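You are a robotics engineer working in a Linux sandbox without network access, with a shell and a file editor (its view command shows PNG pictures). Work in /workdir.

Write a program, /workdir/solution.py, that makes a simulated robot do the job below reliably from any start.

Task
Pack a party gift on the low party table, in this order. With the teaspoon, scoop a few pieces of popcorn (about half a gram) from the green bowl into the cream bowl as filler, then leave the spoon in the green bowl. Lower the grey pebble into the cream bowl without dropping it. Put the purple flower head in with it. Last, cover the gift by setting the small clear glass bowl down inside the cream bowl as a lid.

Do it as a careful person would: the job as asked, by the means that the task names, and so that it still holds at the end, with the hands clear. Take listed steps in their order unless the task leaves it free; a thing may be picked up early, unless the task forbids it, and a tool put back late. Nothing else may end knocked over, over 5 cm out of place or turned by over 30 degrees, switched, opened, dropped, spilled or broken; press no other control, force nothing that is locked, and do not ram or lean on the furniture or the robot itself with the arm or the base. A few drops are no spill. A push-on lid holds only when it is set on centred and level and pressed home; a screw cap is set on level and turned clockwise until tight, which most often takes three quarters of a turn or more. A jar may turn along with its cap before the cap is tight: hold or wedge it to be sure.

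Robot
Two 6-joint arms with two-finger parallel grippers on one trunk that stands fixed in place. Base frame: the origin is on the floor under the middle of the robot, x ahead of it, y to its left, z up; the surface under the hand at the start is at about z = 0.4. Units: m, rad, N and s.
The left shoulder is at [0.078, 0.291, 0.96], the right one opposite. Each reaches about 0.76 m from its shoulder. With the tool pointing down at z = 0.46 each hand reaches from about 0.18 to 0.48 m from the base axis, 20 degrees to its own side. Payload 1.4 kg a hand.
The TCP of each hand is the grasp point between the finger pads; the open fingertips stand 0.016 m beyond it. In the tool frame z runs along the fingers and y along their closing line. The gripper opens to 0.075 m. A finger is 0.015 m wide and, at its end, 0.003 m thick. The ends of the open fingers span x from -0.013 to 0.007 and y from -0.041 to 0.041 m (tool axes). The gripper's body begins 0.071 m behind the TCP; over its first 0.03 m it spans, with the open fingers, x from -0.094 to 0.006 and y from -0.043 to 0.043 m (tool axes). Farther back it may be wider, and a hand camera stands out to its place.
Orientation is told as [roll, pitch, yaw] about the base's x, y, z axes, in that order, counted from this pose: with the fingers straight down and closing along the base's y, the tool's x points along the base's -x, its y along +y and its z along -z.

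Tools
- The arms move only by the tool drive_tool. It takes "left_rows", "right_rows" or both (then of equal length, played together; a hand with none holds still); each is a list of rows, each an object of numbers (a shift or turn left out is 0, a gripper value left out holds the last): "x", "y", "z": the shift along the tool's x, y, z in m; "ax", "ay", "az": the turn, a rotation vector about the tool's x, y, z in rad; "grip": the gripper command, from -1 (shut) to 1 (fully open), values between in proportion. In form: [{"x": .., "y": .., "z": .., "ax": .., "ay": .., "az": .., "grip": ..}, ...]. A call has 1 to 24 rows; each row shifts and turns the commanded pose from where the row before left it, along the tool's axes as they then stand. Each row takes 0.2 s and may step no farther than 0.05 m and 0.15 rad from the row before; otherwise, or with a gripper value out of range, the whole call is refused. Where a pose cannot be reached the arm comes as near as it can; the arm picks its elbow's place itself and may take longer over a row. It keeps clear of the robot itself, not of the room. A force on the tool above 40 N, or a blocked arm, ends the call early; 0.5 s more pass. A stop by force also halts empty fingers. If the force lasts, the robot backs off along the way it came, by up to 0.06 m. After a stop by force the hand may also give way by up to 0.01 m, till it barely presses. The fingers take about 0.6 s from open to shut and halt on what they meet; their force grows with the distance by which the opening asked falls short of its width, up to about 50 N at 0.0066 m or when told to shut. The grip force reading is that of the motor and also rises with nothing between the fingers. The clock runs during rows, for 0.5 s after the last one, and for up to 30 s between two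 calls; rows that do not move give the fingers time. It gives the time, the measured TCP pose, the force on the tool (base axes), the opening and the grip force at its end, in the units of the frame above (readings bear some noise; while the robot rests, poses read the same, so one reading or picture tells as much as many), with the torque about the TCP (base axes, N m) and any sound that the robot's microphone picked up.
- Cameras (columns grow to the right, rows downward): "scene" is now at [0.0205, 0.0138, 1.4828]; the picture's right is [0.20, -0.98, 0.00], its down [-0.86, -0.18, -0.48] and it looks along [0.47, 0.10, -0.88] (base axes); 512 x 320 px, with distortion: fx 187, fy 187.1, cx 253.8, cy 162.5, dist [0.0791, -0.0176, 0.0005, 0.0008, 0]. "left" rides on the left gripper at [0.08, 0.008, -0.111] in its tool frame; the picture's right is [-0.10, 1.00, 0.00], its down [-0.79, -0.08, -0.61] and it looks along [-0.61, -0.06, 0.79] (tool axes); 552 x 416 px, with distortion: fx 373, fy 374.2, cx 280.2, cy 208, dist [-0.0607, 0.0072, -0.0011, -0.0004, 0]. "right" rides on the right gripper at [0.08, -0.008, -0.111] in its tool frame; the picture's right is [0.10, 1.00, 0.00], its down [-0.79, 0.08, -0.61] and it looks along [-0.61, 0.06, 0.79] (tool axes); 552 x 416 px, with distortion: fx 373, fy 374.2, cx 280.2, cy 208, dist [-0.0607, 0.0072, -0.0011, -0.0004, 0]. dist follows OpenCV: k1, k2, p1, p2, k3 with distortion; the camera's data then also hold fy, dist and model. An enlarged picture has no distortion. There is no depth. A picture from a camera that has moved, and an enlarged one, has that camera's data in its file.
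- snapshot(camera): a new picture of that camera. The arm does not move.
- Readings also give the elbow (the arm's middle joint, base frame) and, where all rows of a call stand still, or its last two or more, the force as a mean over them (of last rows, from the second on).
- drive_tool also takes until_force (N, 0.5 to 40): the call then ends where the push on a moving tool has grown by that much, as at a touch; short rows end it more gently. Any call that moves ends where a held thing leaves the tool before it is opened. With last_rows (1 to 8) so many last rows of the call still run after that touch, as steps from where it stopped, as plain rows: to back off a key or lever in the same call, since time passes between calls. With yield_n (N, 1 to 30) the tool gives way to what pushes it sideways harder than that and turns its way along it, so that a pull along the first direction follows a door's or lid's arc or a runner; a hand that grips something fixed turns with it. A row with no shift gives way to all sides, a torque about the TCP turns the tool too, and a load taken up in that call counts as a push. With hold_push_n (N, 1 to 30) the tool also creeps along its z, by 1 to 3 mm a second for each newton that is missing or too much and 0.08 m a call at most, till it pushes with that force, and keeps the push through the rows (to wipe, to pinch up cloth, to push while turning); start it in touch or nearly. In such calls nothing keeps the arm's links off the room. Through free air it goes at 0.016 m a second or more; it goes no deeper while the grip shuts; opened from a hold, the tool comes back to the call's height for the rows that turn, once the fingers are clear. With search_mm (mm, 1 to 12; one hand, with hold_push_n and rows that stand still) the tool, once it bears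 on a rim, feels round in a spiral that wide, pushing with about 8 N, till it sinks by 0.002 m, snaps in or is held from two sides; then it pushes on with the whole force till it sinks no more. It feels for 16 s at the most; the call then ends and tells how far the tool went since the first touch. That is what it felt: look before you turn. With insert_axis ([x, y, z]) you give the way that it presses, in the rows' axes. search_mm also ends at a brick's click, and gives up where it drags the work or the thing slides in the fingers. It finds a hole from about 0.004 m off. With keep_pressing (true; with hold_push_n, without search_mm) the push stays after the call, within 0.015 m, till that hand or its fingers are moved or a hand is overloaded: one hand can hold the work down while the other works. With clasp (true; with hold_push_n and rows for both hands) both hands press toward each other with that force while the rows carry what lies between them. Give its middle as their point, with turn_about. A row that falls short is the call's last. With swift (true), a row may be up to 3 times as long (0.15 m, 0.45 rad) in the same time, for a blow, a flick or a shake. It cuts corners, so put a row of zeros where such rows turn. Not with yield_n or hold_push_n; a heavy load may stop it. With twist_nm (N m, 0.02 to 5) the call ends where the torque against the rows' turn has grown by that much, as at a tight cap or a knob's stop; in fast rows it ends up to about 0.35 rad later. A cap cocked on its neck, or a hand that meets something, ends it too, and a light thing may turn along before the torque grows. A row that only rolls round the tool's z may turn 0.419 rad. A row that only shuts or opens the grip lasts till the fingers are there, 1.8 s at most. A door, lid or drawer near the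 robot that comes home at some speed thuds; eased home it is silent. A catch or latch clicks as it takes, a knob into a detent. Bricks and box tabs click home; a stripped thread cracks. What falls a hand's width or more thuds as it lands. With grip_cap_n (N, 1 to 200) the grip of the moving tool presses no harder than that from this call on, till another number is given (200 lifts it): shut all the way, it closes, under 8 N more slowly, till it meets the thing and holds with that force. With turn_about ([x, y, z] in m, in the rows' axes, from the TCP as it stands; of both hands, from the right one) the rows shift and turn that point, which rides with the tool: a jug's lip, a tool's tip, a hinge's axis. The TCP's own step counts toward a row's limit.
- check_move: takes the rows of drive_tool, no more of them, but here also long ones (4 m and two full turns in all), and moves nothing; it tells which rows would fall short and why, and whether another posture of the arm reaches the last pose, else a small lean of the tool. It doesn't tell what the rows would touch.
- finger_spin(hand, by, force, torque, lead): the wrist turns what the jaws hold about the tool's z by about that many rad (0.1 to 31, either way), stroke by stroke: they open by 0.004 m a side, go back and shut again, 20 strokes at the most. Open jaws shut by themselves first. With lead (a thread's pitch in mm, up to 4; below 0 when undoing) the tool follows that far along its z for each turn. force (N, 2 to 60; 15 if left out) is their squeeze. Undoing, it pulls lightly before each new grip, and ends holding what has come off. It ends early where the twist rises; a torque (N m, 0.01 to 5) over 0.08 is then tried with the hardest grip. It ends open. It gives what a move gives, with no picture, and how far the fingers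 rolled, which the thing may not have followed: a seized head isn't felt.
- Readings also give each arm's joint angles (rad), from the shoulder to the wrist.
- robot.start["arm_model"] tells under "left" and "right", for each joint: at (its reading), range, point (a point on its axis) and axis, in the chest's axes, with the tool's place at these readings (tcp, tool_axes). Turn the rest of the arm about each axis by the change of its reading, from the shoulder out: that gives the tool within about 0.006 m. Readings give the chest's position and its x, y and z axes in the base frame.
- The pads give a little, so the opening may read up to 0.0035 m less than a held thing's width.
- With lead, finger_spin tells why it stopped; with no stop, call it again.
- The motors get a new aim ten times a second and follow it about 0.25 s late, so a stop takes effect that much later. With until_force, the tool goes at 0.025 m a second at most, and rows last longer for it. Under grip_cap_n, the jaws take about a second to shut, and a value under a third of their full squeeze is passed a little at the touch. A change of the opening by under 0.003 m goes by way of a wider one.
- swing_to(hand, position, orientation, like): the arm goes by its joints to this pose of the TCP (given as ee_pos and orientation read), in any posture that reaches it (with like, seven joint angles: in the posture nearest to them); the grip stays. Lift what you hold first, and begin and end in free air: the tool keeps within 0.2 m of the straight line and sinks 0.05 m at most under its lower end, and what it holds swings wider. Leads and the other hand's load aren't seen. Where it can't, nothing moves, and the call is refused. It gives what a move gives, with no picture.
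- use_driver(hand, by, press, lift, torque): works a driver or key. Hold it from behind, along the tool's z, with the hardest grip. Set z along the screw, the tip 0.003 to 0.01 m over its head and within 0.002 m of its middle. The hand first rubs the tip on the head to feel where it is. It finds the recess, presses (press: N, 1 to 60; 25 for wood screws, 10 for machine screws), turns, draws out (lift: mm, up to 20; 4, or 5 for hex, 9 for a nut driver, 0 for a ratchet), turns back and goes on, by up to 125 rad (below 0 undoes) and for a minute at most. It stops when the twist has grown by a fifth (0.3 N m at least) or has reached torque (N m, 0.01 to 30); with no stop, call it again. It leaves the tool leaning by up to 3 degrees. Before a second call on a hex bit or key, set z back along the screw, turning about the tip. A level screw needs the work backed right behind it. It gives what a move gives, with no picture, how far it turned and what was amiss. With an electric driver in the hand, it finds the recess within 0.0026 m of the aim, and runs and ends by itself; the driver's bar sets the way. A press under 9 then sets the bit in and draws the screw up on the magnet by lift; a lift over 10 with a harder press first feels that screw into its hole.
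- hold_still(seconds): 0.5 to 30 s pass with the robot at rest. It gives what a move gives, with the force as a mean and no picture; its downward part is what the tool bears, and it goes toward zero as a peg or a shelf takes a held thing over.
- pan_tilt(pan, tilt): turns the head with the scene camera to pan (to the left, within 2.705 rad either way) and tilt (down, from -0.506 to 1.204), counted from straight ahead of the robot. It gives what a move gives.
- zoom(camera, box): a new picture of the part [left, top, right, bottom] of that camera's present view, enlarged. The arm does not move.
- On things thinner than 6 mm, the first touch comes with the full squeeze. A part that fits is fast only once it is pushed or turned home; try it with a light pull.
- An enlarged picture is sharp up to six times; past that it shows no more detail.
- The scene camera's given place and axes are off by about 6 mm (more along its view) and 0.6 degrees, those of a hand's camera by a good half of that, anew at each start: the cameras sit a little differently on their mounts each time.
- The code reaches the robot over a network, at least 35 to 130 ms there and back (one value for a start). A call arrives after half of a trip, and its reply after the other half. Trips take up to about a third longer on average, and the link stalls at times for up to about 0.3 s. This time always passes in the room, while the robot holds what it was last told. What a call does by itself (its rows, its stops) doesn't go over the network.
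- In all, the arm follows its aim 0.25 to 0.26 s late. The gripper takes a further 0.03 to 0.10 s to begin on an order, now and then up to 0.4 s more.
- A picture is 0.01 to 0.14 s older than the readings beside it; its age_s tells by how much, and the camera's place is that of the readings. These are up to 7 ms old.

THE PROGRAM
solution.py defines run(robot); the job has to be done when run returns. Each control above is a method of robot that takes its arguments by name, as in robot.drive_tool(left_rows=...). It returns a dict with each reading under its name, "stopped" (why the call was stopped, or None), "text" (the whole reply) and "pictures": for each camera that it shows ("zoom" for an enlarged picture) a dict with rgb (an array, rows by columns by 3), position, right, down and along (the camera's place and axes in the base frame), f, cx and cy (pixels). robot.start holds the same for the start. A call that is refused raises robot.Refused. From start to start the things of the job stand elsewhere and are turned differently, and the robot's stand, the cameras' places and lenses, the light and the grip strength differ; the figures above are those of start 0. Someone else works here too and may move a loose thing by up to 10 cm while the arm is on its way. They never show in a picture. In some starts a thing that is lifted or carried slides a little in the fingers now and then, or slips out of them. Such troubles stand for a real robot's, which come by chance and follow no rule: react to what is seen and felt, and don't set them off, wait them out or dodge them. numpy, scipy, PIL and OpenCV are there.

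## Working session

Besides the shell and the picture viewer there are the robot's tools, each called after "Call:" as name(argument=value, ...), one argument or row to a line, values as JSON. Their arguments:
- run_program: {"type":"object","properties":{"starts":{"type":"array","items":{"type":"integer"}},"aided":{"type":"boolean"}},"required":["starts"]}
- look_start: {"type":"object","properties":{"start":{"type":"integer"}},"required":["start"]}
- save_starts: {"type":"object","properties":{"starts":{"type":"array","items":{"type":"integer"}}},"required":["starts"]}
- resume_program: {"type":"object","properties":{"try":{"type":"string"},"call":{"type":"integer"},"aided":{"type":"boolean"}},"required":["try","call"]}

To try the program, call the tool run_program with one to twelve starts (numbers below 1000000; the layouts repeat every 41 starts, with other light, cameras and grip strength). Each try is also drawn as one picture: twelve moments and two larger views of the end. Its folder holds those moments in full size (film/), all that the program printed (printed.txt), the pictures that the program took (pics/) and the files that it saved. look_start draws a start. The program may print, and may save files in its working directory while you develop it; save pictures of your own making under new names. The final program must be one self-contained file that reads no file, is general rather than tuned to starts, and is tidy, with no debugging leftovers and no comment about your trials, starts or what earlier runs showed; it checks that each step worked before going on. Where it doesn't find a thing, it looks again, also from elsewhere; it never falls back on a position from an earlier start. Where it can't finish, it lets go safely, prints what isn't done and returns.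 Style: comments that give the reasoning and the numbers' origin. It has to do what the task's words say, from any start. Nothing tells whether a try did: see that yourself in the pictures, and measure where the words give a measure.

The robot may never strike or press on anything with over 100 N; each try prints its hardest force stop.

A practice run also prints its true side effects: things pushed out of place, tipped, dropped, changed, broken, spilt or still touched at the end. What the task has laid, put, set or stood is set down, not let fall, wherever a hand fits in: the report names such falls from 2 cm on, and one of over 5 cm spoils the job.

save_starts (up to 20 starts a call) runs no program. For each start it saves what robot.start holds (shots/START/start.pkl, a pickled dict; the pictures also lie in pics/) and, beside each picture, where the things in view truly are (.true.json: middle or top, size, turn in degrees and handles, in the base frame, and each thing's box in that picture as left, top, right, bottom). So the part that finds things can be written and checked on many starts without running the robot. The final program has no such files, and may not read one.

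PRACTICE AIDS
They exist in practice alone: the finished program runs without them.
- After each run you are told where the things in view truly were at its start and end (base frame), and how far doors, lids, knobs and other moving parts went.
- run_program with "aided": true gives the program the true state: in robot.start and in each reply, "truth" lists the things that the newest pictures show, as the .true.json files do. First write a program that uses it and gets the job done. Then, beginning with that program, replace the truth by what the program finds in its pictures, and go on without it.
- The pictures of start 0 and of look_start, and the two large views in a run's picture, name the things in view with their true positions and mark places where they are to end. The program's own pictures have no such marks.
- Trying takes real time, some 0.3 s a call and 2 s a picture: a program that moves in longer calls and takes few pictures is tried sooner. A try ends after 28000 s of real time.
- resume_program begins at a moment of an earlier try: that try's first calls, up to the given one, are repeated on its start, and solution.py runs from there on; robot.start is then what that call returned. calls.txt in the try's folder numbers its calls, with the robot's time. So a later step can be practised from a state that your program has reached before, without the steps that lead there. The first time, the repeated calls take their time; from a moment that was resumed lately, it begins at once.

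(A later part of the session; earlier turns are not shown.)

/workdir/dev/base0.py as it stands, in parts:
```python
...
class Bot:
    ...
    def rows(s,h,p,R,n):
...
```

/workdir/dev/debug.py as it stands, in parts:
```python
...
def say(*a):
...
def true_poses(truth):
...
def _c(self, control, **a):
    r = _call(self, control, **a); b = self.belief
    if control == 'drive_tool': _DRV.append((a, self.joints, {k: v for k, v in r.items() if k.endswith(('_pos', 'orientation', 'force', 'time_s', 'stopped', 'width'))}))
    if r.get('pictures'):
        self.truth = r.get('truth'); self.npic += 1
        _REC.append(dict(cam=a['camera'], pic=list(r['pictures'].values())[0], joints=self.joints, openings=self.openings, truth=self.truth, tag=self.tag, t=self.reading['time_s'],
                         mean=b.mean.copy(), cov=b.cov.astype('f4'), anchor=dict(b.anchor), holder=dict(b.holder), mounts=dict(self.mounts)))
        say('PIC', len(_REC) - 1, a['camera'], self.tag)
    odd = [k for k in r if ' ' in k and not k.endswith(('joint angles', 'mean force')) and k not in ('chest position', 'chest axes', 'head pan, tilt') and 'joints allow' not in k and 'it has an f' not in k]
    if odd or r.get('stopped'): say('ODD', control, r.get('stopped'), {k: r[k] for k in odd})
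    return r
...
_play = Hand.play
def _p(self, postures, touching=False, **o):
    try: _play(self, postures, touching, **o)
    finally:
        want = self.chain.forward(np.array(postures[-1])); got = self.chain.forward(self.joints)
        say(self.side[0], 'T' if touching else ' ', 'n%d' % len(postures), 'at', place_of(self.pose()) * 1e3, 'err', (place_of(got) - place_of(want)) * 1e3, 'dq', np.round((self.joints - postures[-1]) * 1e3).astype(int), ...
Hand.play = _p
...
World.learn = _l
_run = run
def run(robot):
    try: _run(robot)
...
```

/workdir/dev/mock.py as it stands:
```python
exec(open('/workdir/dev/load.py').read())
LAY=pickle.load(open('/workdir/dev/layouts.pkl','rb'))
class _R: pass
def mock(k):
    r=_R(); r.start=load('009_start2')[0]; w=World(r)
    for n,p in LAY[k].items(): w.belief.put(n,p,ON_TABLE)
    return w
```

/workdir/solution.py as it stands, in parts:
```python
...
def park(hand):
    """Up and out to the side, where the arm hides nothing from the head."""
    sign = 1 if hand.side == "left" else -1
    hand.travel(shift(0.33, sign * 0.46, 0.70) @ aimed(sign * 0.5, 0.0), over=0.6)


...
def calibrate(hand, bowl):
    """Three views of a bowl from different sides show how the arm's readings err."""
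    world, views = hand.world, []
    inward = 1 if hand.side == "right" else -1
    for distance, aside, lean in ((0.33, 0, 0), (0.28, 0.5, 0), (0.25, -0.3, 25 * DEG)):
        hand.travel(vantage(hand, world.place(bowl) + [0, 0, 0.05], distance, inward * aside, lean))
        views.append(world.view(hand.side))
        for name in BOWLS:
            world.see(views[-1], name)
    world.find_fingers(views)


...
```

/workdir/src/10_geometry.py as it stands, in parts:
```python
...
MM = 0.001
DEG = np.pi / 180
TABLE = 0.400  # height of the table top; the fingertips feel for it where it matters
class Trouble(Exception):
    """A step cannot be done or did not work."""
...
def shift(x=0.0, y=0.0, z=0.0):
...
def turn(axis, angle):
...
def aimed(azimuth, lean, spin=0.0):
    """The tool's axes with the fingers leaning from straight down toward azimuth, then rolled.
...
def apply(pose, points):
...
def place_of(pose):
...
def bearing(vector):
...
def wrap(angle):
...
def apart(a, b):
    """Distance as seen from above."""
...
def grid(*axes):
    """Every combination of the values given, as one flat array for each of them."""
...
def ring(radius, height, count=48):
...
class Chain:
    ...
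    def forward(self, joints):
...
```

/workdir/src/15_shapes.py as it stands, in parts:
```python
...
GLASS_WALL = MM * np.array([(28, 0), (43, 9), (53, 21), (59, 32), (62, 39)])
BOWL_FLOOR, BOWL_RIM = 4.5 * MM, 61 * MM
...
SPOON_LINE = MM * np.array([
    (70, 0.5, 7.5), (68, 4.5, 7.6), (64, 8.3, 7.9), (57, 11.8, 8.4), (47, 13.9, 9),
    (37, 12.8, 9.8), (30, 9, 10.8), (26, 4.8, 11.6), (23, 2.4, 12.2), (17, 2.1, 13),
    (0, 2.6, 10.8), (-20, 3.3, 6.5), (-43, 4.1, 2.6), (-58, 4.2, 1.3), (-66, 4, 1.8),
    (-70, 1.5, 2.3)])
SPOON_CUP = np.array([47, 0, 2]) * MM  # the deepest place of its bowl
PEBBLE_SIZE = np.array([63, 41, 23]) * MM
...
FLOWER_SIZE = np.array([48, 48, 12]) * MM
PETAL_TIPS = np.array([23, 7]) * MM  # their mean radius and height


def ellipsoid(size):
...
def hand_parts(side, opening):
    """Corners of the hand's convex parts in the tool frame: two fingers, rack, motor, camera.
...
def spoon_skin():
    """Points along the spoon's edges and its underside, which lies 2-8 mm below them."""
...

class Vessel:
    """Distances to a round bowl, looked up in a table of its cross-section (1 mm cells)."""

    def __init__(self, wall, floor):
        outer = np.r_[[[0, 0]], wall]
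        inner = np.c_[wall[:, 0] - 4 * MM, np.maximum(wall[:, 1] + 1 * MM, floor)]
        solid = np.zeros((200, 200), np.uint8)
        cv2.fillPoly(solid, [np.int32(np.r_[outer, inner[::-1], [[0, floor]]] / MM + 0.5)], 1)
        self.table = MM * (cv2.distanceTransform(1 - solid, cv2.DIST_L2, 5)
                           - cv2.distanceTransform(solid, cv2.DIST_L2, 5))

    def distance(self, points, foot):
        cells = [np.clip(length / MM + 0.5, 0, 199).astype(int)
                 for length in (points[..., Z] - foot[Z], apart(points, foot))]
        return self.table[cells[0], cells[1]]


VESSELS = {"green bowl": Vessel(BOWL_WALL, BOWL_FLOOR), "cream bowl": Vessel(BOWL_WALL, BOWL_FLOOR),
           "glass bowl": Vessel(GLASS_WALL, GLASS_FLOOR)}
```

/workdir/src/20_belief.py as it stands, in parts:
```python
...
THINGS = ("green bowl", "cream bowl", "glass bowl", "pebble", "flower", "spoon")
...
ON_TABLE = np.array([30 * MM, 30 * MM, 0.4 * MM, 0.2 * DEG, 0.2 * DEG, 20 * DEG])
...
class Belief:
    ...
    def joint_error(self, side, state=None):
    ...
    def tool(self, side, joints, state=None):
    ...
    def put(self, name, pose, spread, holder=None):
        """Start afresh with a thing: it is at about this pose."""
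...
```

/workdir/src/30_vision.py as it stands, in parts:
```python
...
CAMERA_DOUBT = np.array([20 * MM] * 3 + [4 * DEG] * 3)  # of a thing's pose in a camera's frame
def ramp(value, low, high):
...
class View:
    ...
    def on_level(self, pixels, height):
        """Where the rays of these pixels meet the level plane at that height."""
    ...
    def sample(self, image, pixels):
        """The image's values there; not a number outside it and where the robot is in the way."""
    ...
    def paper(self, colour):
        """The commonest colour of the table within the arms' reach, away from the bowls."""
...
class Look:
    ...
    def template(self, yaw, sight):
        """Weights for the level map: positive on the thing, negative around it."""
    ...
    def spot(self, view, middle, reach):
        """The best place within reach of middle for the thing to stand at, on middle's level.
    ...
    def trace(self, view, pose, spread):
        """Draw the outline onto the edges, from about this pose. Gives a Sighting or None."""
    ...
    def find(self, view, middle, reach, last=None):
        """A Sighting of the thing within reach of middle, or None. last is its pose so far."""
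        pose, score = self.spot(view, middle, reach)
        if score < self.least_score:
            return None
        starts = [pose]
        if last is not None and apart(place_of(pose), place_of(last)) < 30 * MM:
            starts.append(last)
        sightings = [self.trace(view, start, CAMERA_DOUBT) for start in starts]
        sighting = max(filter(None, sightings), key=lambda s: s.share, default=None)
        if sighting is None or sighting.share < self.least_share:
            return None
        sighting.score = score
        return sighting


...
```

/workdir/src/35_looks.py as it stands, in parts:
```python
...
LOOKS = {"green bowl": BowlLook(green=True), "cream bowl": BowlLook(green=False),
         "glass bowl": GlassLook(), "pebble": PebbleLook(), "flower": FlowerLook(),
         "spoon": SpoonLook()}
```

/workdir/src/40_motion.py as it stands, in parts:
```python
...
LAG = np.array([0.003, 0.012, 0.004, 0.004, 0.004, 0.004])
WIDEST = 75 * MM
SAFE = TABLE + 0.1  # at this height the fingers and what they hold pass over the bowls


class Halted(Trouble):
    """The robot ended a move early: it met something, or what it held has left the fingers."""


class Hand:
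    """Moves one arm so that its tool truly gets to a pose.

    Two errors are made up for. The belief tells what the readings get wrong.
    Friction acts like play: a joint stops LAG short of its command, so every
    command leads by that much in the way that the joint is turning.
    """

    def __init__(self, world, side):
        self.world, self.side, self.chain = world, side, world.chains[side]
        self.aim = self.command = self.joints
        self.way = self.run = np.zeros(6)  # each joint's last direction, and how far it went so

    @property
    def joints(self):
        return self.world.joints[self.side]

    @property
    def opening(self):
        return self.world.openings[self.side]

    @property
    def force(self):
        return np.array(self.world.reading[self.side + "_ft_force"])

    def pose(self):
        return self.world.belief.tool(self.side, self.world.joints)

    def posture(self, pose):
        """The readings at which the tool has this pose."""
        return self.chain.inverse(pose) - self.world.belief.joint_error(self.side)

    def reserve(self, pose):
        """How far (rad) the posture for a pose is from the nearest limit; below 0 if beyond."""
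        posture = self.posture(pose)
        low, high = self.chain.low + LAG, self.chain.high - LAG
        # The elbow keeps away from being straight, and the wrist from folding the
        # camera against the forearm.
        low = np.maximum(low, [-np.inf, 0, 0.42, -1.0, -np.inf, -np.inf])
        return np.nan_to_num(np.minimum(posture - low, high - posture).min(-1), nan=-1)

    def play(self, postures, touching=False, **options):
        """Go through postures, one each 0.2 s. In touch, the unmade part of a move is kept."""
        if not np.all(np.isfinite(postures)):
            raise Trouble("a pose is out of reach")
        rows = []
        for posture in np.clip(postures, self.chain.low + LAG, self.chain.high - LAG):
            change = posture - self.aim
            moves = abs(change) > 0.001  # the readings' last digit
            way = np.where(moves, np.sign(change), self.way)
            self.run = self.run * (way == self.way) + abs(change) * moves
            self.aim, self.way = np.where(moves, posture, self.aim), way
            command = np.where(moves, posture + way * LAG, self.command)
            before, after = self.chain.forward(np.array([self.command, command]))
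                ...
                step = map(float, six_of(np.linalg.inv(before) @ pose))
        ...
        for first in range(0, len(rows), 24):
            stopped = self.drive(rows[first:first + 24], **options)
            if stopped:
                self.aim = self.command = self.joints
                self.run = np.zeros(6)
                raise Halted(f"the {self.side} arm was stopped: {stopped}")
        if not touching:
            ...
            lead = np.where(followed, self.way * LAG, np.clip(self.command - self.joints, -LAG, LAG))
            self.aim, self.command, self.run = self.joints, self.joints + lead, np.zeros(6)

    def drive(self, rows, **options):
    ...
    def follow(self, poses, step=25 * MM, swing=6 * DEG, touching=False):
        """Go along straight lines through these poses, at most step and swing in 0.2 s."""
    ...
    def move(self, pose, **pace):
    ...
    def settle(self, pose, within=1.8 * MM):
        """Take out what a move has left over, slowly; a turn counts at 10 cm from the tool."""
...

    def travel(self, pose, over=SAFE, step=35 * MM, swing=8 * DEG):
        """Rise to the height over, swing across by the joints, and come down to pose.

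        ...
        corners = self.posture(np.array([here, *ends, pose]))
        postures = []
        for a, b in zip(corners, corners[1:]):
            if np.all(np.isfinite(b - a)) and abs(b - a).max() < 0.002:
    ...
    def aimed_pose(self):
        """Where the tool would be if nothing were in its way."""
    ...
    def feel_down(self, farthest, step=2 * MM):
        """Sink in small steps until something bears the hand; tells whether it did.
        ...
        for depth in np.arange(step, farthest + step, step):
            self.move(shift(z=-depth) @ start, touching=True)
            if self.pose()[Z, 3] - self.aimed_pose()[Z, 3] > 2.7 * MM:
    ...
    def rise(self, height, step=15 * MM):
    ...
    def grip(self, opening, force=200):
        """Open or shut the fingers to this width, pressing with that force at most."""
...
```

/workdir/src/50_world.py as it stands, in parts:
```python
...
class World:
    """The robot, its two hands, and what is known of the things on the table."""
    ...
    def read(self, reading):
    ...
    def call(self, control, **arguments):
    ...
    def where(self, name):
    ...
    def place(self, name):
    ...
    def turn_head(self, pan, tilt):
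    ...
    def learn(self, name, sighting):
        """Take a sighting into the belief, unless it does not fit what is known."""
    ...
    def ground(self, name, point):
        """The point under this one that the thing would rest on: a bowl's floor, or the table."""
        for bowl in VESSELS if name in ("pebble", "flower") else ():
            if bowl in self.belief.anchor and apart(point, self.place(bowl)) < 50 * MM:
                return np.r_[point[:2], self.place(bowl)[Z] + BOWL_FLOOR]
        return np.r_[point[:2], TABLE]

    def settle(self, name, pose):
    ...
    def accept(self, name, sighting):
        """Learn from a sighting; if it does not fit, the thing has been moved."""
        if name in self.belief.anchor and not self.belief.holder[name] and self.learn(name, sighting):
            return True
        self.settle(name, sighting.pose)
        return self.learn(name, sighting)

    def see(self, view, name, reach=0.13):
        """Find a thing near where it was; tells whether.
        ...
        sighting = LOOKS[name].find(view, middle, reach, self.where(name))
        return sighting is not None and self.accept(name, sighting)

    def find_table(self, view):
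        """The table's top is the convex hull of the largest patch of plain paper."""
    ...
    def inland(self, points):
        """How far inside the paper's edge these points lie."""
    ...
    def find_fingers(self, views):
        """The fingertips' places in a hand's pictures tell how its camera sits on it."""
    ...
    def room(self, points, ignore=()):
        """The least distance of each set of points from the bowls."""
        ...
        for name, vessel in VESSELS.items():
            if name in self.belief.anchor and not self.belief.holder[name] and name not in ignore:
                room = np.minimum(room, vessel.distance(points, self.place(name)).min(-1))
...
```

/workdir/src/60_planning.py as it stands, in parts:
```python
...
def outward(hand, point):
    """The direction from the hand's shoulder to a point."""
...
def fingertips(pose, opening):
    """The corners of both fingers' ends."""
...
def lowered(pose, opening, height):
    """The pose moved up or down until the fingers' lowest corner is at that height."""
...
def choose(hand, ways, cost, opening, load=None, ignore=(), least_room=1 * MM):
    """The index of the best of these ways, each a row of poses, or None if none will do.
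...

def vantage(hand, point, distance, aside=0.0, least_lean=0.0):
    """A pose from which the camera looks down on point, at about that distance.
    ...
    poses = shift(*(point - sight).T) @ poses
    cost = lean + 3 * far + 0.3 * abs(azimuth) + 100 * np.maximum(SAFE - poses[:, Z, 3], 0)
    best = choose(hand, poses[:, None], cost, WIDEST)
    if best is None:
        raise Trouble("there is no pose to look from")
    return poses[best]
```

```bash
cd /workdir && cp -r src /tmp/src_bak_$(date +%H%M) && python3 - <<'E'
import re
def sub(f,a,b,n=1):
    s=open(f).read(); assert a in s,(f,a); open(f,'w').write(s.replace(a,b,n))

# ---- shapes
sub('src/15_shapes.py','''PETAL_TIPS = np.array([23, 7]) * MM  # their mean radius and height
''','''PETAL_TIPS = np.array([23, 7]) * MM  # their mean radius and height
PIECE_SIZE = np.full(3, 14 * MM)  # of popcorn
''')
sub('src/15_shapes.py','''class Vessel:''','''SKINS = {"spoon": spoon_skin(), "pebble": ellipsoid(PEBBLE_SIZE),
         "flower": np.concatenate([ring(r * PETAL_TIPS[0], 0, 16) for r in (0.3, 0.7, 1)]),
         "glass bowl": np.concatenate([ring(*level) for level in GLASS_WALL])}


class Vessel:''')
sub('src/15_shapes.py','''        inner = np.c_[wall[:, 0] - 4 * MM, np.maximum(wall[:, 1] + 1 * MM, floor)]
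        solid = np.zeros((200, 200), np.uint8)
        cv2.fillPoly(solid, [np.int32(np.r_[outer, inner[::-1], [[0, floor]]] / MM + 0.5)], 1)
''','''        self.inner = np.c_[wall[:, 0] - 4 * MM, np.maximum(wall[:, 1] + 1 * MM, floor)]
        solid = np.zeros((200, 200), np.uint8)
        cv2.fillPoly(solid, [np.int32(np.r_[outer, self.inner[::-1], [[0, floor]]] / MM + 0.5)], 1)
''')
sub('src/15_shapes.py','''        return self.table[cells[0], cells[1]]
''','''        return self.table[cells[0], cells[1]]

    def inside(self, radius):
        """The height of the inner surface at that distance from the middle."""
        return np.interp(radius, *self.inner[:-1].T)
''')

# ---- vision: trace from the last pose too where the template fails
sub('src/30_vision.py','''        """A Sighting of the thing within reach of middle, or None. last is its pose so far."""
        pose, score = self.spot(view, middle, reach)
        if score < self.least_score:
            return None
        starts = [pose]
        if last is not None and apart(place_of(pose), place_of(last)) < 30 * MM:
            starts.append(last)
        sightings = [self.trace(view, start, CAMERA_DOUBT) for start in starts]
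        sighting = max(filter(None, sightings), key=lambda s: s.share, default=None)
        if sighting is None or sighting.share < self.least_share:
            return None
''','''        """A Sighting of the thing within reach of middle, or None.

        last is its pose so far. There it is traced even if too little shows for the template.
        """
        pose, score = self.spot(view, middle, reach)
        starts = [pose] * (score > self.least_score) + [last] * (last is not None)
        sightings = [self.trace(view, start, CAMERA_DOUBT) for start in starts]
        sighting = max((s for s in sightings if s and s.share > self.least_share and s.shown > 0.3),
                       key=lambda s: s.share, default=None)
        if sighting is None:
            return None
''')

# ---- motion
s=open('src/40_motion.py').read()
s=s.replace('''SAFE = TABLE + 0.1  # at this height the fingers and what they hold pass over the bowls
''','''CLEAR = TABLE + 0.09  # hand and load travel above this; a bowl with the spoon in it is 80 mm high
''')
s=s.replace('''        self.way = self.run = np.zeros(6)  # each joint's last direction, and how far it went so
''','''        self.way = self.run = np.zeros(6)  # each joint's last direction, and how far it went so
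        self.grasped = 0.0  # the opening at which the fingers met what they hold
        # Within the joints' ranges, the shoulder keeps from turning into the trunk, the
        # elbow from being straight, and the wrist from folding the camera onto the forearm.
        self.low = np.maximum(self.chain.low + LAG, [-np.inf, 0, 0.42, -1.0, -np.inf, -np.inf])
        self.high = np.minimum(self.chain.high - LAG, [0.93] + [np.inf] * 5)
''')
s=s.replace('''    @property
    def force(self):
        return np.array(self.world.reading[self.side + "_ft_force"])

    def pose(self):
        return self.world.belief.tool(self.side, self.world.joints)
''','''    @property
    def holds(self):
        """The name of the thing in the fingers, or None."""
        holders = self.world.belief.holder
        return next((name for name in holders if holders[name] == self.side), None)

    def pose(self):
        return self.world.belief.tool(self.side, self.world.joints)

    def held(self):
        """The pose of the thing in the fingers, in the tool's frame."""
        return np.linalg.inv(self.pose()) @ self.world.where(self.holds)

    def load(self):
        return apply(self.held(), SKINS[self.holds]) if self.holds else np.zeros((0, 3))

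    def has_lost(self):
        """The fingers keep pressing, so they shut when a thing slips out."""
        return self.holds is not None and self.opening < 0.6 * self.grasped
''')
a=s.index("        low, high = self.chain.low + LAG, self.chain.high - LAG\n"); b=s.index("    def play(")
s=s[:a]+'''        return np.nan_to_num(np.minimum(posture - self.low, self.high - posture).min(-1), nan=-1)

    def within_reach(self, pose):
        """The pose, drawn toward the shoulder by as much as it takes to reach it."""
        way, back = bearing(place_of(pose) - self.chain.base), np.arange(0, 80, 0.5) * MM
        poses = shift(-back * np.cos(way), -back * np.sin(way)) @ pose
        return poses[np.argmax(self.reserve(poses) >= 0)]

'''+s[b:]
s=s.replace("def play(self, postures, touching=False, **options):","def play(self, postures, touching=False):")
s=s.replace('''            stopped = self.drive(rows[first:first + 24], **options)
            if stopped:
''','''            stopped = self.drive(rows[first:first + 24])
            if stopped or self.has_lost():
''').replace('''raise Halted(f"the {self.side} arm was stopped: {stopped}")''','''raise Trouble(f"the {self.side} arm halted: {stopped or 'its load is gone'}")''')
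a=s.index("class Halted("); b=s.index("class Hand:"); s=s[:a]+s[b:]
s=s.replace('''            self.aim, self.command, self.run = self.joints, self.joints + lead, np.zeros(6)
''','''            short = abs(self.aim - self.joints).max()
            self.aim, self.command, self.run = self.joints, self.joints + lead, np.zeros(6)
            if short > 0.1:  # a free move ends within 0.04 rad
                raise Trouble(f"the {self.side} arm fell short")
''')
a=s.index("    def travel("); b=s.index("        postures = []\n")
s=s[:a]+'''    def travel(self, pose, step=35 * MM, swing=8 * DEG):
        """Rise until hand and load are clear, swing across by the joints, and come down to pose.

        Between two postures that the arm can take it can take all, which does not hold
        for a straight line near the edge of its reach.
        """
        points = np.concatenate([*hand_parts(self.side, self.opening), self.load()])
        error, here = self.world.belief.joint_error(self.side), self.pose()

        def lowest(poses):
            return apply(poses, points)[..., Z].min()

        for extra in np.arange(5, 100, 15) * MM:  # what hangs from the hand may dip on the way
            ends = [shift(z=max(CLEAR + extra - lowest(end), 0)) @ end for end in (here, pose)]
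            corners = self.posture(np.array([here, *ends, pose]))
            if lowest(self.chain.forward(np.linspace(*corners[1:3], 20) + error)) > CLEAR:
                break
'''+s[b:]
s=s.replace("self.move(shift(z=-depth) @ start, touching=True)","self.move(self.within_reach(shift(z=-depth) @ start), touching=True)")
open('src/40_motion.py','w').write(s)

# ---- world
sub('src/50_world.py','''        """The point under this one that the thing would rest on: a bowl's floor, or the table."""
        for bowl in VESSELS if name in ("pebble", "flower") else ():
            if bowl in self.belief.anchor and apart(point, self.place(bowl)) < 50 * MM:
                return np.r_[point[:2], self.place(bowl)[Z] + BOWL_FLOOR]
        return np.r_[point[:2], TABLE]
''','''        """The point under this one that the thing would rest on: in a bowl, or on the table."""
        height = TABLE
        if name == "glass bowl" and self.is_over(point, "cream bowl"):
            height += BOWL_FLOOR + PEBBLE_SIZE[Z]
        elif name in ("pebble", "flower") and any(self.is_over(point, bowl) for bowl in VESSELS):
            height += BOWL_FLOOR
        return np.r_[point[:2], height]

    def stands(self, name):
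        """Whether the thing has been found, and is in no hand."""
        return name in self.belief.anchor and not self.belief.holder[name]

    def is_over(self, point, bowl):
        return self.stands(bowl) and apart(point, self.place(bowl)) < 55 * MM
''')
sub('src/50_world.py','''        if name in self.belief.anchor and not self.belief.holder[name] and self.learn(name, sighting):
            return True
        self.settle(name, sighting.pose)
        return self.learn(name, sighting)
''','''        if self.stands(name) and self.learn(name, sighting):
            return
        self.settle(name, sighting.pose)
        self.learn(name, sighting)
''')
sub('src/50_world.py','''        return sighting is not None and self.accept(name, sighting)
''','''        if sighting:
            self.accept(name, sighting)
        return sighting is not None
''')
sub('src/50_world.py','''            if name in self.belief.anchor and not self.belief.holder[name] and name not in ignore:''','''            if self.stands(name) and name not in ignore:''')
sub('src/60_planning.py','''100 * np.maximum(SAFE - poses[:, Z, 3], 0)''','''100 * np.maximum(CLEAR + 0.02 - poses[:, Z, 3], 0)''')
sub('src/60_planning.py','''    best = choose(hand, poses[:, None], cost, WIDEST)
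    if best is None:
        raise Trouble("there is no pose to look from")
    return poses[best]
''','''    return best_way(hand, poses[:, None], cost, WIDEST, hand.load())[0]
''')
sub('src/60_planning.py','''def vantage(''','''def best_way(hand, ways, *arguments, **options):
    best = choose(hand, ways, *arguments, **options)
    if best is None:
        raise Trouble(f"the {hand.side} arm has no way to get there")
    return ways[best]


def raised(poses, *heights):
    """For each of the poses, a row of it lifted by these heights."""
    return shift(z=np.array(heights)) @ poses[:, None]


def vantage(''')
E
cat > src/37_popcorn.py <<'E'


def discs(view, likeness, middle, reach):
    """The centres of the pieces of popcorn within reach of middle, given on middle's level.

    Discs of a piece's size are laid on the map one by one. In a cluster the
    brightness tells where they belong, as each piece is lit on top and shaded around.
    """
    scale = view.focal / np.linalg.norm(middle - place_of(view.pose()))
    radius = scale * PIECE_SIZE[X] / 2
    likeness = np.float32(likeness * ~view.hidden)
    core = cv2.getStructuringElement(cv2.MORPH_ELLIPSE, (2 * round(0.8 * radius) + 1,) * 2)
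    relief = np.subtract(*[cv2.GaussianBlur(view.light, (0, 0), k * radius) for k in (0.4, 1)])
    within = np.zeros(likeness.shape, np.uint8)
    cv2.circle(within, np.int32(view.pixels(middle[None])[0]), int(reach * scale), 1, -1)
    pixels = []
    while True:
        cover = cv2.filter2D(likeness, -1, core / core.sum()) * within
        if cover.max() < 0.7:
            return view.on_level(np.reshape(pixels, (-1, 2)), middle[Z])
        pixels.append(cv2.minMaxLoc(np.where(cover < 0.7, -1, cover + relief))[3])
        cv2.circle(likeness, pixels[-1], round(radius), 0, -1)


def pieces_in_bowl(view, bowl):
    """The pieces are yellow or off-white; even the white are 0.1 less blue than the cream glaze."""
    glaze = np.concatenate([ring(r * MM, r * MM / 2) for r in range(10, 60, 10)]) + bowl
    usual = np.nanpercentile(view.sample(view.blue, view.pixels(glaze)), 60)
    return discs(view, ramp(usual - view.blue, 0.04, 0.08), bowl + [0, 0, 15 * MM], 48 * MM)


def pieces_on_spoon(view, cup):
    """The pieces are lighter than the paper behind, and less blue than the steel's highlights."""
    likeness = ramp(view.light, 0.1, 0.22) * ramp(view.blue, 0.27, 0.22)
    return discs(view, likeness, cup + [0, 0, 10 * MM], 30 * MM)
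E
cat > src/65_search.py <<'E'


# --------------------------------------------------------------------------- looking for things

BOWLS = ("green bowl", "cream bowl")


def park(hand):
    """Up and out to the side, where the arm hides nothing from the head."""
    sign = 1 if hand.side == "left" else -1
    hand.travel(shift(0.33, sign * 0.46, 0.70) @ aimed(sign * 0.5, 0.0))


def pick_out(world, names, views, middles):
    """Take in the best sighting of each thing in these views. Gives the names not found."""
    missing = []
    for name in names:
        found = [LOOKS[name].find(view, middle, 0.24) for view, middle in zip(views, middles)]
        best = max(filter(None, found), key=lambda s: s.score * s.share * s.shown, default=None)
        if best:
            world.accept(name, best)
        else:
            missing.append(name)
    return missing


def search(world, *names):
    """Look for things all over the table: with the head, and then with the hands' cameras."""
    for hand in world.hands.values():
        park(hand)
    middles = [np.array([0.47, y, TABLE]) for y in (-0.26, 0, 0.26)]
    names = pick_out(world, names, [world.view("scene", m, 0.42) for m in middles], middles)
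    for side, ys in (("left", (0.1, 0.3)), ("right", (-0.1, -0.3))):
        hand = world.hands[side]
        for middle in (np.array([0.48, y, TABLE]) for y in ys if names):
            hand.travel(vantage(hand, middle, 0.33))
            names = pick_out(world, names, [world.view(side)], [middle])
            park(hand)
    if names:
        raise Trouble(f"the {names[0]} is not to be found")


def glance(hand, name):
    """One picture from the hand: tells whether the thing was found in it.

    The bowls are taken in whenever they show, since they tie the views together.
    """
    world = hand.world
    view = world.view(hand.side)
    for bowl in VESSELS:
        if bowl != name and world.stands(bowl):
            in_view = np.isfinite(view.sample(view.light, view.pixels(world.place(bowl)[None])))
            world.see(view, bowl, reach=0.13 if in_view else 0.03)
    return world.see(view, name)


def has_stayed(hand, name):
    """Look, without moving, whether a thing is still where it was. Someone may have moved it."""
    world = hand.world
    before = world.place(name)
    seen = glance(hand, name) or world.see(world.view("scene", before, 0.35), name)
    return seen and apart(world.place(name), before) < 12 * MM


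def calibrate(hand, bowl):
    """Three views of a bowl from different sides show how the arm's readings err."""
    world, views = hand.world, []
    inward = 1 if hand.side == "right" else -1
    hand.grip(WIDEST)
    for distance, aside, lean in ((0.33, 0, 0), (0.28, 0.5, 0), (0.25, -0.3, 25 * DEG)):
        hand.travel(vantage(hand, world.place(bowl) + [0, 0, 0.05], distance, inward * aside, lean))
        views.append(world.view(hand.side))
        for name in BOWLS:
            world.see(views[-1], name)
    world.find_fingers(views)


def inspect(hand, name):
    """Find a thing from close by. If it does not show, look from elsewhere, then all over."""
    world = hand.world
    for aside in (0, 0.6, 0, -0.6, 0.3):
        before = world.place(name)
        hand.travel(vantage(hand, before + [0, 0, LOOKS[name].height], 0.23, aside))
        if glance(hand, name):
            if apart(world.place(name), before) < 40 * MM:  # else it was at the picture's edge
                return
        elif aside:
            search(world, name)
    raise Trouble(f"the {name} does not show from close by")
E
cat > src/68_handling.py <<'E'


# --------------------------------------------------------------------------- taking and letting go
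# A grasp is a pose of the tool in the thing's frame.

# How well a thing's pose in the fingers is known: along it, across the closing line, and upward.
IN_HAND = np.array([2 * MM, 0.5 * MM, 1.5 * MM, 4 * DEG, 2 * DEG, 1 * DEG])
HOVER = 50 * MM


def pinch(axes, opening, point, clearance=0.0):
    """Poses with these axes that have point between the fingers, and their ends at that height."""
    pose = lowered(axes, opening, clearance)
    along = (point[..., Z] - pose[..., Z, 3]) / pose[..., Z, Z]
    offset = point - place_of(pose) - along[..., None] * pose[..., :3, Z]
    return shift(offset[..., X], offset[..., Y]) @ pose


def best_grasp(hand, name, grasps, cost, opening, **options):
    """The best of these grasps, or None. Feeling for the table takes 5 mm of reach beyond it."""
    ways = raised(hand.world.where(name) @ grasps, -5 * MM, HOVER)
    ways[hand.reserve(ways[:, 0]) > 0, 0, Z, 3] += 5 * MM
    best = choose(hand, ways, cost, opening, **options)
    return None if best is None else grasps[best]


def come_down(hand, name, grasp, opening, above=0.0):
    """Bring the open fingers down to a grasp, or to that much above it, with a look on the way."""
    world = hand.world
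    hand.grip(opening)
    hand.travel(shift(z=HOVER) @ world.where(name) @ grasp)
    if not has_stayed(hand, name):
        raise Trouble(f"the {name} is not where it was")
    near, goal = (hand.within_reach(shift(z=height) @ world.where(name) @ grasp)
                  for height in (above + 12 * MM, above))
    hand.move(near, step=10 * MM)
    hand.settle(near)
    hand.move(goal, step=4 * MM)


def touch_down(hand, name, grasp, opening):
    """Come down to a grasp on a flat thing: the last millimetres are felt, not seen."""
    come_down(hand, name, grasp, opening, above=6 * MM)
    if not hand.feel_down(24 * MM):
        raise Trouble("the fingers did not find the table")


def take(hand, name, grasp, force, least, most):
    """Shut the fingers, which have to stop at a width between least and most."""
    world, opening = hand.world, hand.opening
    if not least < hand.grip(0, force) < most:
        hand.grip(opening)
        raise Trouble(f"the fingers missed the {name}")
    # The fingers centre the thing; only its place across the closing line is taken from sight.
    across = np.cross(grasp[:3, Y], [0, 0, 1])
    error = place_of(np.linalg.inv(world.where(name)) @ hand.pose()) - place_of(grasp)
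    grasp = shift(*across * (error @ across)) @ grasp
    world.belief.put(name, np.linalg.inv(grasp), IN_HAND, hand.side)
    hand.grasped = hand.opening
    hand.rise(10 * MM, step=4 * MM)


def let_go(hand, gap):
    """Open the fingers by gap and draw them out upward."""
    name = hand.holds
    pose = hand.world.where(name)
    hand.grip(hand.opening + gap)
    hand.world.settle(name, pose)
    hand.rise(HOVER, step=8 * MM)
E
cat > src/70_spoon.py <<'E'


# --------------------------------------------------------------------------- the spoon

SPOON_TIP = SPOON_LINE[0] * [1, 0, 1]
HOLD_AT = -15 * MM  # 85 mm from the tip: the fingers stay above the rim, the handle is 6 mm wide
SPOON_GAP = 22 * MM  # by which the fingers are wider than the spoon as they go down around it


def spoon_section(along):
    """The spoon's width and height at these places along it."""
    return (np.interp(along, SPOON_LINE[::-1, X], SPOON_LINE[::-1, k]) * f
            for k, f in ((Y, 2), (Z, 1)))


def spoon_grasps(along, lean, spin=0.0, tilt=0.0):
    """Grasps across the spoon, leaning toward its tip, with the fingertips on the table."""
    along = along + 0 * lean
    _, height = spoon_section(along)
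    return pinch(turn(X, tilt) @ aimed(0.0, lean, spin), 28 * MM, np.c_[along, 0 * along, height])


# The grasps that scoop: the hand leans forward, so it stands upright when the spoon dips.
SCOOPING_LEANS = np.arange(20, 41, 5) * DEG
SCOOPING_GRASPS = spoon_grasps(HOLD_AT, SCOOPING_LEANS)


def pinch_spoon(hand, grasp):
    width, _ = spoon_section(grasp[X, 3])
    touch_down(hand, "spoon", grasp, width + SPOON_GAP)
    take(hand, "spoon", grasp, 200, 1.5 * MM, width + 8 * MM)


def shifting_plan(hand):
    """A grasp, and the tool's way with it, that brings the spoon to lie better for the hand.

    Best is with the tip pointing away from the shoulder, well within reach. The wrist
    may not turn far enough for that at once, so a part of the turn counts too.
    """
    world = hand.world
    spoon = world.where("spoon")
    along, lean, spin, tilt = grid(
        MM * np.array([-42, -15, 0, 12, 47]), np.arange(-45, 46, 15) * DEG, [0, np.pi],
        np.array([-14, 0, 14]) * DEG)
    grasps = spoon_grasps(along, lean, spin, tilt)
    # The handle's end is too thin, and the cup too wide, for a tilted pinch.
    usable = ((tilt == 0) | (abs(along) < 20 * MM)) & (
        hand.reserve(shift(z=-5 * MM) @ spoon @ grasps) > 0)
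    grasp_cost = (2 * abs(tilt) + 0.3 * abs(lean) + 12 * abs(along))[usable]
    grasps = grasps[usable]

    radius, aside, swing = grid(np.arange(0.38, 0.49, 0.025), np.arange(-0.2, 0.21, 0.1),
                                np.arange(-200, 201, 20) * DEG)
    way = outward(hand, place_of(spoon)) + aside
    step = hand.chain.base[:2] + radius[:, None] * np.c_[np.cos(way), np.sin(way)] - spoon[:2, 3]
    part = np.linspace(0, 1, 7)
    moves = shift(step[:, :1] * part, step[:, 1:] * part) @ spoon @ turn(Z, swing[:, None] * part)
    points = apply(moves, SKINS["spoon"][::4])
    # 45 mm beside the spoon are for the hand that takes it again.
    free = ((world.inland(points[:, -1]).min(-1) > 15 * MM) & (world.room(points).min(-1) > 10 * MM)
            & (world.room(points[:, -1] + [0, 0, 0.05]) > 45 * MM))
    askew = abs(wrap(bearing(moves[:, -1, :3, X]) - way))
    reserve = hand.reserve(shift(z=-5 * MM) @ moves[:, -1:] @ SCOOPING_GRASPS[1:4]).max(-1)
    move_cost = (np.where(reserve > 0.05, 0.2 * askew, 3 + askew + 10 * radius)
                 + 0.1 * abs(swing) + 4 * np.linalg.norm(step, axis=1))[free]
    ways = (moves[free, None] @ grasps[:, None]).reshape(-1, len(part), 4, 4)
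    tools = best_way(hand, ways, (move_cost[:, None] + grasp_cost).ravel(), 50 * MM)
    return np.linalg.inv(spoon) @ tools[0], tools


def take_spoon(hand):
    """Take the spoon by its handle, after shifting and turning it on the table if need be."""
    for _ in range(4):
        inspect(hand, "spoon")
        grasp = best_grasp(hand, "spoon", SCOOPING_GRASPS, abs(SCOOPING_LEANS - 30 * DEG), 30 * MM)
        if grasp is not None:
            return pinch_spoon(hand, grasp)
        grasp, tools = shifting_plan(hand)
        pinch_spoon(hand, grasp)
        hand.follow(shift(z=8 * MM) @ tools[1:], step=12 * MM)
        hand.feel_down(20 * MM)
        let_go(hand, SPOON_GAP)
    raise Trouble("the spoon cannot be brought to lie well")


# --------------------------------------------------------------------------- the popcorn

# A piece of popcorn of 14 mm weighs 0.1-0.15 g, so four make half a gram.
PIECES = 4

# Ways in a bowl, by the tip's place from its foot (ahead, up; mm) and the dip in degrees.
# The tip dives into the heap, runs 4 mm over the floor and climbs the far wall, which keeps the
# pieces on the spoon while it levels. Each dip is the least at which the handle clears the rim.
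DIVE = [(-8, 75, 49), (-8, 28, 49), (-5, 9, 49), (10, 8, 44), (26, 9, 38)]
SCOOP = DIVE + [(38, 14, 32), (47, 23, 26), (54, 35, 19), (59, 48, 13), (61, 62, 7), (57, 80, 0),
                (50, 105, -5)]
LAY_DOWN = DIVE + [(28, 8, 34)]  # the handle ends 2 mm over the rim
LEVEL = -5 * DEG  # the dip at which the cup's edge is level


def way_in_green(hand, waypoints):
    """The tool's poses along these waypoints, in the direction that suits the arm best."""
    bowl = hand.world.place("green bowl")
    heading, roll, aside = (a[:, None] for a in grid(
        np.arange(-120, 121, 10) * DEG, np.arange(-24, 25, 12) * DEG, MM * np.array([-10, 0, 10])))
    ahead, up, dip = (np.array(waypoints) * [MM, MM, DEG]).T
    spoon = (shift(*bowl) @ turn(Z, outward(hand, bowl) + heading) @ shift(ahead, aside, up)
             @ turn(Y, dip) @ turn(X, roll * np.maximum(dip, 0) / dip[0]) @ shift(*-SPOON_TIP))
    cost = 0.1 * abs(heading - 0.8) + abs(roll) + 15 * abs(aside)
    return best_way(hand, spoon @ np.linalg.inv(hand.held()), cost[:, 0], hand.opening)


def go_through_green(hand, waypoints):
    hand.travel(way_in_green(hand, waypoints)[0])
    if not has_stayed(hand, "green bowl"):
        raise Trouble("the green bowl is not where it was")
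    way = way_in_green(hand, waypoints)
    hand.follow(way[:2], step=10 * MM)
    hand.settle(way[1])
    hand.follow(way[2:], step=4 * MM, swing=2.5 * DEG, touching=True)


def carry_level(hand, pose):
    hand.move(pose, step=12 * MM, swing=3 * DEG)


def showing_pose(hand):
    """The spoon level over the green bowl's far edge: there the head sees it against the paper."""
    bowl, eye = hand.world.place("green bowl"), place_of(hand.world.mounts["scene"])
    heading = np.arange(60, 121, 10) * DEG
    cup = shift(*bowl) @ turn(Z, bearing(bowl - eye)) @ shift(50 * MM, 0, 0.135)
    spoon = cup @ turn(Z, heading) @ turn(Y, LEVEL) @ shift(*-SPOON_CUP)
    tools = spoon @ np.linalg.inv(hand.held())
    return best_way(hand, tools[:, None], abs(heading - 95 * DEG), hand.opening)[0]


def pouring_way(hand):
    """Tool poses from a level spoon over the cream bowl to one tipped by 68 degrees or more.

    The pieces are rough and cling up to about 55 degrees. The spoon goes down toward
    the far wall before it rolls, so that they fall a short way and stay together there.
    """
    bowl = hand.world.place("cream bowl")
    heading, ahead, up, dip, roll = grid(
        np.arange(-60, 141, 10) * DEG, MM * np.array([5, 20, 32]), MM * np.array([28, 38, 50, 65]),
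        np.arange(10, 61, 10) * DEG, np.array([-80, -70, -60, -50, 50, 60, 70, 80]) * DEG)
    steep = np.cos(dip) * np.cos(roll) < np.cos(68 * DEG)
    heading, ahead, up, dip, roll = (a[steep, None] for a in (heading, ahead, up, dip, roll))
    sunk, rolled = np.array([[0, 0.4, 0.7, 0.9, 1, 1], [0, 0, 0.1, 0.4, 0.7, 1]])
    spoon = (shift(*bowl) @ turn(Z, outward(hand, bowl) + heading)
             @ shift(ahead, 0, 0.1 + sunk * (up - 0.1)) @ turn(Y, LEVEL + sunk**2 * (dip - LEVEL))
             @ turn(X, roll * rolled) @ shift(*-SPOON_CUP))
    cost = 15 * up - 10 * ahead + 0.1 * abs(heading - 0.7)
    return best_way(hand, spoon @ np.linalg.inv(hand.held()), cost[:, 0], hand.opening, hand.load(),
                    least_room=4 * MM)


def pour(hand):
    for _ in range(3):
        carry_level(hand, pouring_way(hand)[0])
        if has_stayed(hand, "cream bowl"):
            way = pouring_way(hand)
            carry_level(hand, way[0])
            hand.follow(way[1:], step=8 * MM, swing=5 * DEG)
            return hand.follow(way[-2::-1], step=15 * MM)
    raise Trouble("the cream bowl is not where it was")


def popcorn_in_cream(world):
    view = world.view("scene", world.place("cream bowl") + [0, 0, 0.03], 0.2)
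    if not world.see(view, "cream bowl"):
        search(world, "cream bowl")
        raise Trouble("the cream bowl is not where it was")
    return pieces_in_bowl(view, world.place("cream bowl"))


def popcorn_on_spoon(hand):
    world = hand.world
    carry_level(hand, showing_pose(hand))
    cup = apply(world.where("spoon"), SPOON_CUP[None])[0]
    return pieces_on_spoon(world.view("scene", cup, 0.15), cup)


def scoop_popcorn(world):
    """Scoop until the head counts enough pieces in the cream bowl.

    A spoonful has one to three pieces. One that would be too much is not poured, but
    goes back with the next scoop.
    """
    hand = world.hands["right"]
    park(world.hands["left"])
    if not hand.holds:
        take_spoon(hand)
    hand.travel(showing_pose(hand))
    for scoop in range(15):
        lacking = PIECES - len(popcorn_in_cream(world))
        if lacking <= 0:
            return
        go_through_green(hand, SCOOP)
        if 0 < len(popcorn_on_spoon(hand)) <= lacking + (scoop > 8):
            pour(hand)
            carry_level(hand, showing_pose(hand))
    raise Trouble("the spoon does not bring enough popcorn")


def leave_spoon(world):
    hand = world.hands["right"]
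    if not hand.holds:
        take_spoon(hand)
    go_through_green(hand, LAY_DOWN)
    let_go(hand, 16 * MM)
    park(hand)
E
cat > src/80_gift.py <<'E'


# --------------------------------------------------------------------------- the gift

CREAM = VESSELS["cream bowl"]
PEBBLE_ASIDE = 10 * MM  # from the bowl's middle: the flower then has room beside it


def is_in_cream(world, name):
    return world.stands(name) and world.is_over(world.place(name), "cream bowl")


def check_in_cream(hand, name):
    inspect(hand, name)
    if not is_in_cream(hand.world, name):
        raise Trouble(f"the {name} is not in the cream bowl")


def over_cream(hand, plan):
    """Carry the load over its place in the cream bowl; plan gives the tool's pose there."""
    for _ in range(3):
        pose = plan()
        lift = CLEAR - apply(pose, np.r_[hand.load(), fingertips(np.eye(4), WIDEST)])[:, Z].min()
        hand.travel(shift(z=lift) @ pose, step=20 * MM, swing=6 * DEG)
        if has_stayed(hand, "cream bowl"):
            return plan()
    search(hand.world, "cream bowl")
    raise Trouble("the cream bowl is not where it was")


def sink_to(hand, pose, above):
    near = shift(z=above + 15 * MM) @ pose
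    hand.follow([shift(z=hand.pose()[Z, 3] - pose[Z, 3]) @ pose, near], step=10 * MM)
    hand.settle(near)
    hand.move(shift(z=above) @ pose, step=4 * MM)


def take_pebble(hand):
    """Across its width, with the fingers' ends 6 mm under its waist."""
    inspect(hand, "pebble")
    yaw, lean, tilt = grid(np.array([-15, 0, 15, 165, 180, 195]) * DEG,
                           np.arange(-30, 46, 7.5) * DEG, np.arange(-30, 31, 10) * DEG)
    waist, opening = PEBBLE_SIZE * [0, 0, 0.5], PEBBLE_SIZE[Y] + 17 * MM
    grasps = pinch(turn(Z, yaw) @ turn(X, tilt) @ aimed(0.0, lean), PEBBLE_SIZE[Y], waist,
                   5 * MM - abs(np.sin(tilt)) * PEBBLE_SIZE[Y] / 2)
    cost = abs(np.sin(yaw)) + 2 * abs(tilt) + 0.5 * abs(lean - 25 * DEG)
    grasp = best_grasp(hand, "pebble", grasps, cost, opening, least_room=-3 * MM)
    if grasp is None:
        raise Trouble("the pebble is out of reach")
    come_down(hand, "pebble", grasp, opening)
    take(hand, "pebble", grasp, 20, 30 * MM, 48 * MM)


def pebble_place(hand, pieces):
    """The tool's pose for setting the pebble on the bowl's floor, clear of the popcorn.

    pieces are counted from the bowl's foot.
    """
    yaw, aside, ahead = grid(np.arange(0, 360, 10) * DEG, PEBBLE_ASIDE * np.array([-1, -0.6, 0.6, 1]),
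                             MM * np.array([-6, 0, 6]))
    poses = turn(Z, yaw) @ shift(ahead, aside, BOWL_FLOOR)
    local = apply(np.linalg.inv(poses), pieces)[..., :2]
    under_pebble = 1 - np.linalg.norm(local / (PEBBLE_SIZE + PIECE_SIZE)[:2] * 2, axis=-1)
    flower = np.c_[0 * aside, -np.sign(aside) * (PEBBLE_SIZE[Y] / 2 + PETAL_TIPS[0])]
    under_flower = 1 - apart(local, flower[:, None]) / (PETAL_TIPS[0] + PIECE_SIZE[X] / 2)
    cost = ((4 * np.maximum(under_pebble, 0) + 0.5 * np.maximum(under_flower, 0)).sum(1)
            - 60 * abs(aside) + 20 * abs(ahead))
    tools = shift(*hand.world.place("cream bowl")) @ poses @ np.linalg.inv(hand.held())
    return best_way(hand, raised(tools, 0, HOVER), cost, hand.opening + 6 * MM,
                    least_room=-3 * MM)[0]


def lower_pebble(world):
    hand = world.hands["left"]
    park(world.hands["right"])
    park(hand)
    pieces = popcorn_in_cream(world) - world.place("cream bowl")
    if not hand.holds:
        take_pebble(hand)
    hand.rise(HOVER, step=10 * MM)
    sink_to(hand, over_cream(hand, lambda: pebble_place(hand, pieces)), above=6 * MM)
    if not hand.feel_down(20 * MM):
        raise Trouble("the pebble did not come to rest")
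    let_go(hand, 10 * MM)
    check_in_cream(hand, "pebble")


def draw_flower_in(hand):
    """Lay a fingertip on a flower that is too far to grasp, and draw it nearer.

    The arm reaches farthest with the fingers open, leaning by 47 degrees and rolled by 45.
    The finger grips the flower better than the paper does.
    """
    world = hand.world
    way = outward(hand, world.place("flower"))
    axes = aimed(way, 47 * DEG, 45 * DEG)
    tips = fingertips(axes, WIDEST)
    pose = shift(*world.place("flower") + FLOWER_SIZE * [0, 0, 1] - tips[tips[:, Z].argmin()]) @ axes
    come_down(hand, "flower", np.linalg.inv(world.where("flower")) @ pose, WIDEST, above=6 * MM)
    hand.feel_down(14 * MM)
    hand.move(shift(-0.06 * np.cos(way), -0.06 * np.sin(way)) @ hand.aimed_pose(), step=4 * MM,
              touching=True)
    hand.rise(HOVER)


def take_flower(hand):
    """Across its middle, with 4 N: it is soft, and weighs next to nothing."""
    world, opening = hand.world, FLOWER_SIZE[Y] + 20 * MM
    for _ in range(5):
        inspect(hand, "flower")
        flower = world.where("flower")
        aside, lean, short = grid(np.arange(-90, 91, 15) * DEG, np.arange(10, 46, 5) * DEG,
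                                  MM * np.array([0, 3, 6]))
        way = outward(hand, place_of(flower)) + aside - bearing(flower[:3, X])
        middle = np.c_[-short * np.cos(way), -short * np.sin(way), FLOWER_SIZE[Z] / 2 + 0 * way]
        cost = 0.3 * abs(aside) + 0.3 * abs(lean - 25 * DEG) + 80 * short
        grasp = best_grasp(hand, "flower", pinch(aimed(way, lean), opening, middle), cost, opening)
        if grasp is not None:
            touch_down(hand, "flower", grasp, opening)
            hand.rise(4 * MM)  # the paper would hold back fingers that shut so gently
            return take(hand, "flower", grasp, 4, 30 * MM, 54 * MM)
        draw_flower_in(hand)
    raise Trouble("the flower is out of reach")


def filling(world, points, pieces):
    """The height of what lies under points in the cream bowl, or within 2 mm of that."""
    bowl = world.place("cream bowl")
    height = bowl[Z] + CREAM.inside(apart(points, bowl) + 2 * MM)
    domes = [(world.where("pebble"), PEBBLE_SIZE)]
    domes += [(shift(*bowl + [*piece[:2], CREAM.inside(apart(piece, [0, 0]))]), PIECE_SIZE)
              for piece in pieces]
    for pose, size in domes:
        local = apply(np.linalg.inv(pose), points)[..., :2] / (size[:2] / 2 + 2 * MM)
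        dome = 1 - np.sum(local**2, -1)
        top = pose[Z, 3] + size[Z] / 2 * (1 + np.sqrt(np.maximum(dome, 0)))
        height = np.where(dome > 0, np.maximum(height, top), height)
    return height


def flower_place(hand, pieces):
    """The tool's pose for leaving the flower as low as it will go: on the slope beside the pebble."""
    world, opening = hand.world, hand.opening + 8 * MM
    side, radius, tilt, yaw = grid(np.arange(0, 360, 15) * DEG, MM * np.array([26, 30, 34, 38]),
                                   np.array([0, 12, 24]) * DEG, np.arange(0, 360, 20) * DEG)
    poses = (shift(*world.place("cream bowl")) @ turn(Z, side) @ shift(radius) @ turn(Y, -tilt)
             @ turn(Z, yaw - side))
    tools = poses @ np.linalg.inv(hand.held())
    points = np.concatenate([apply(poses, SKINS["flower"]), fingertips(tools, opening)], 1)
    lift = (filling(world, points, pieces) - points[..., Z]).max(-1) + 1 * MM
    return best_way(hand, raised(shift(z=lift) @ tools, 0, HOVER), 100 * lift + 0.5 * tilt, opening,
                    least_room=0)[0]


def put_flower(world):
    hand = world.hands["left"]
    park(hand)
    pieces = popcorn_in_cream(world) - world.place("cream bowl")
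    if not hand.holds:
        take_flower(hand)
    sink_to(hand, over_cream(hand, lambda: flower_place(hand, pieces)), above=0)
    let_go(hand, 10 * MM)
    check_in_cream(hand, "flower")


def take_glass(hand):
    """By its wall, one finger inside and one outside: at 126 mm it is too wide for the hand."""
    inspect(hand, "glass bowl")
    glass = hand.world.where("glass bowl")
    aside, spin = grid(np.arange(-90, 91, 10) * DEG, np.array([-90, 90]) * DEG)
    way = outward(hand, place_of(glass)) + aside - bearing(glass[:3, X])
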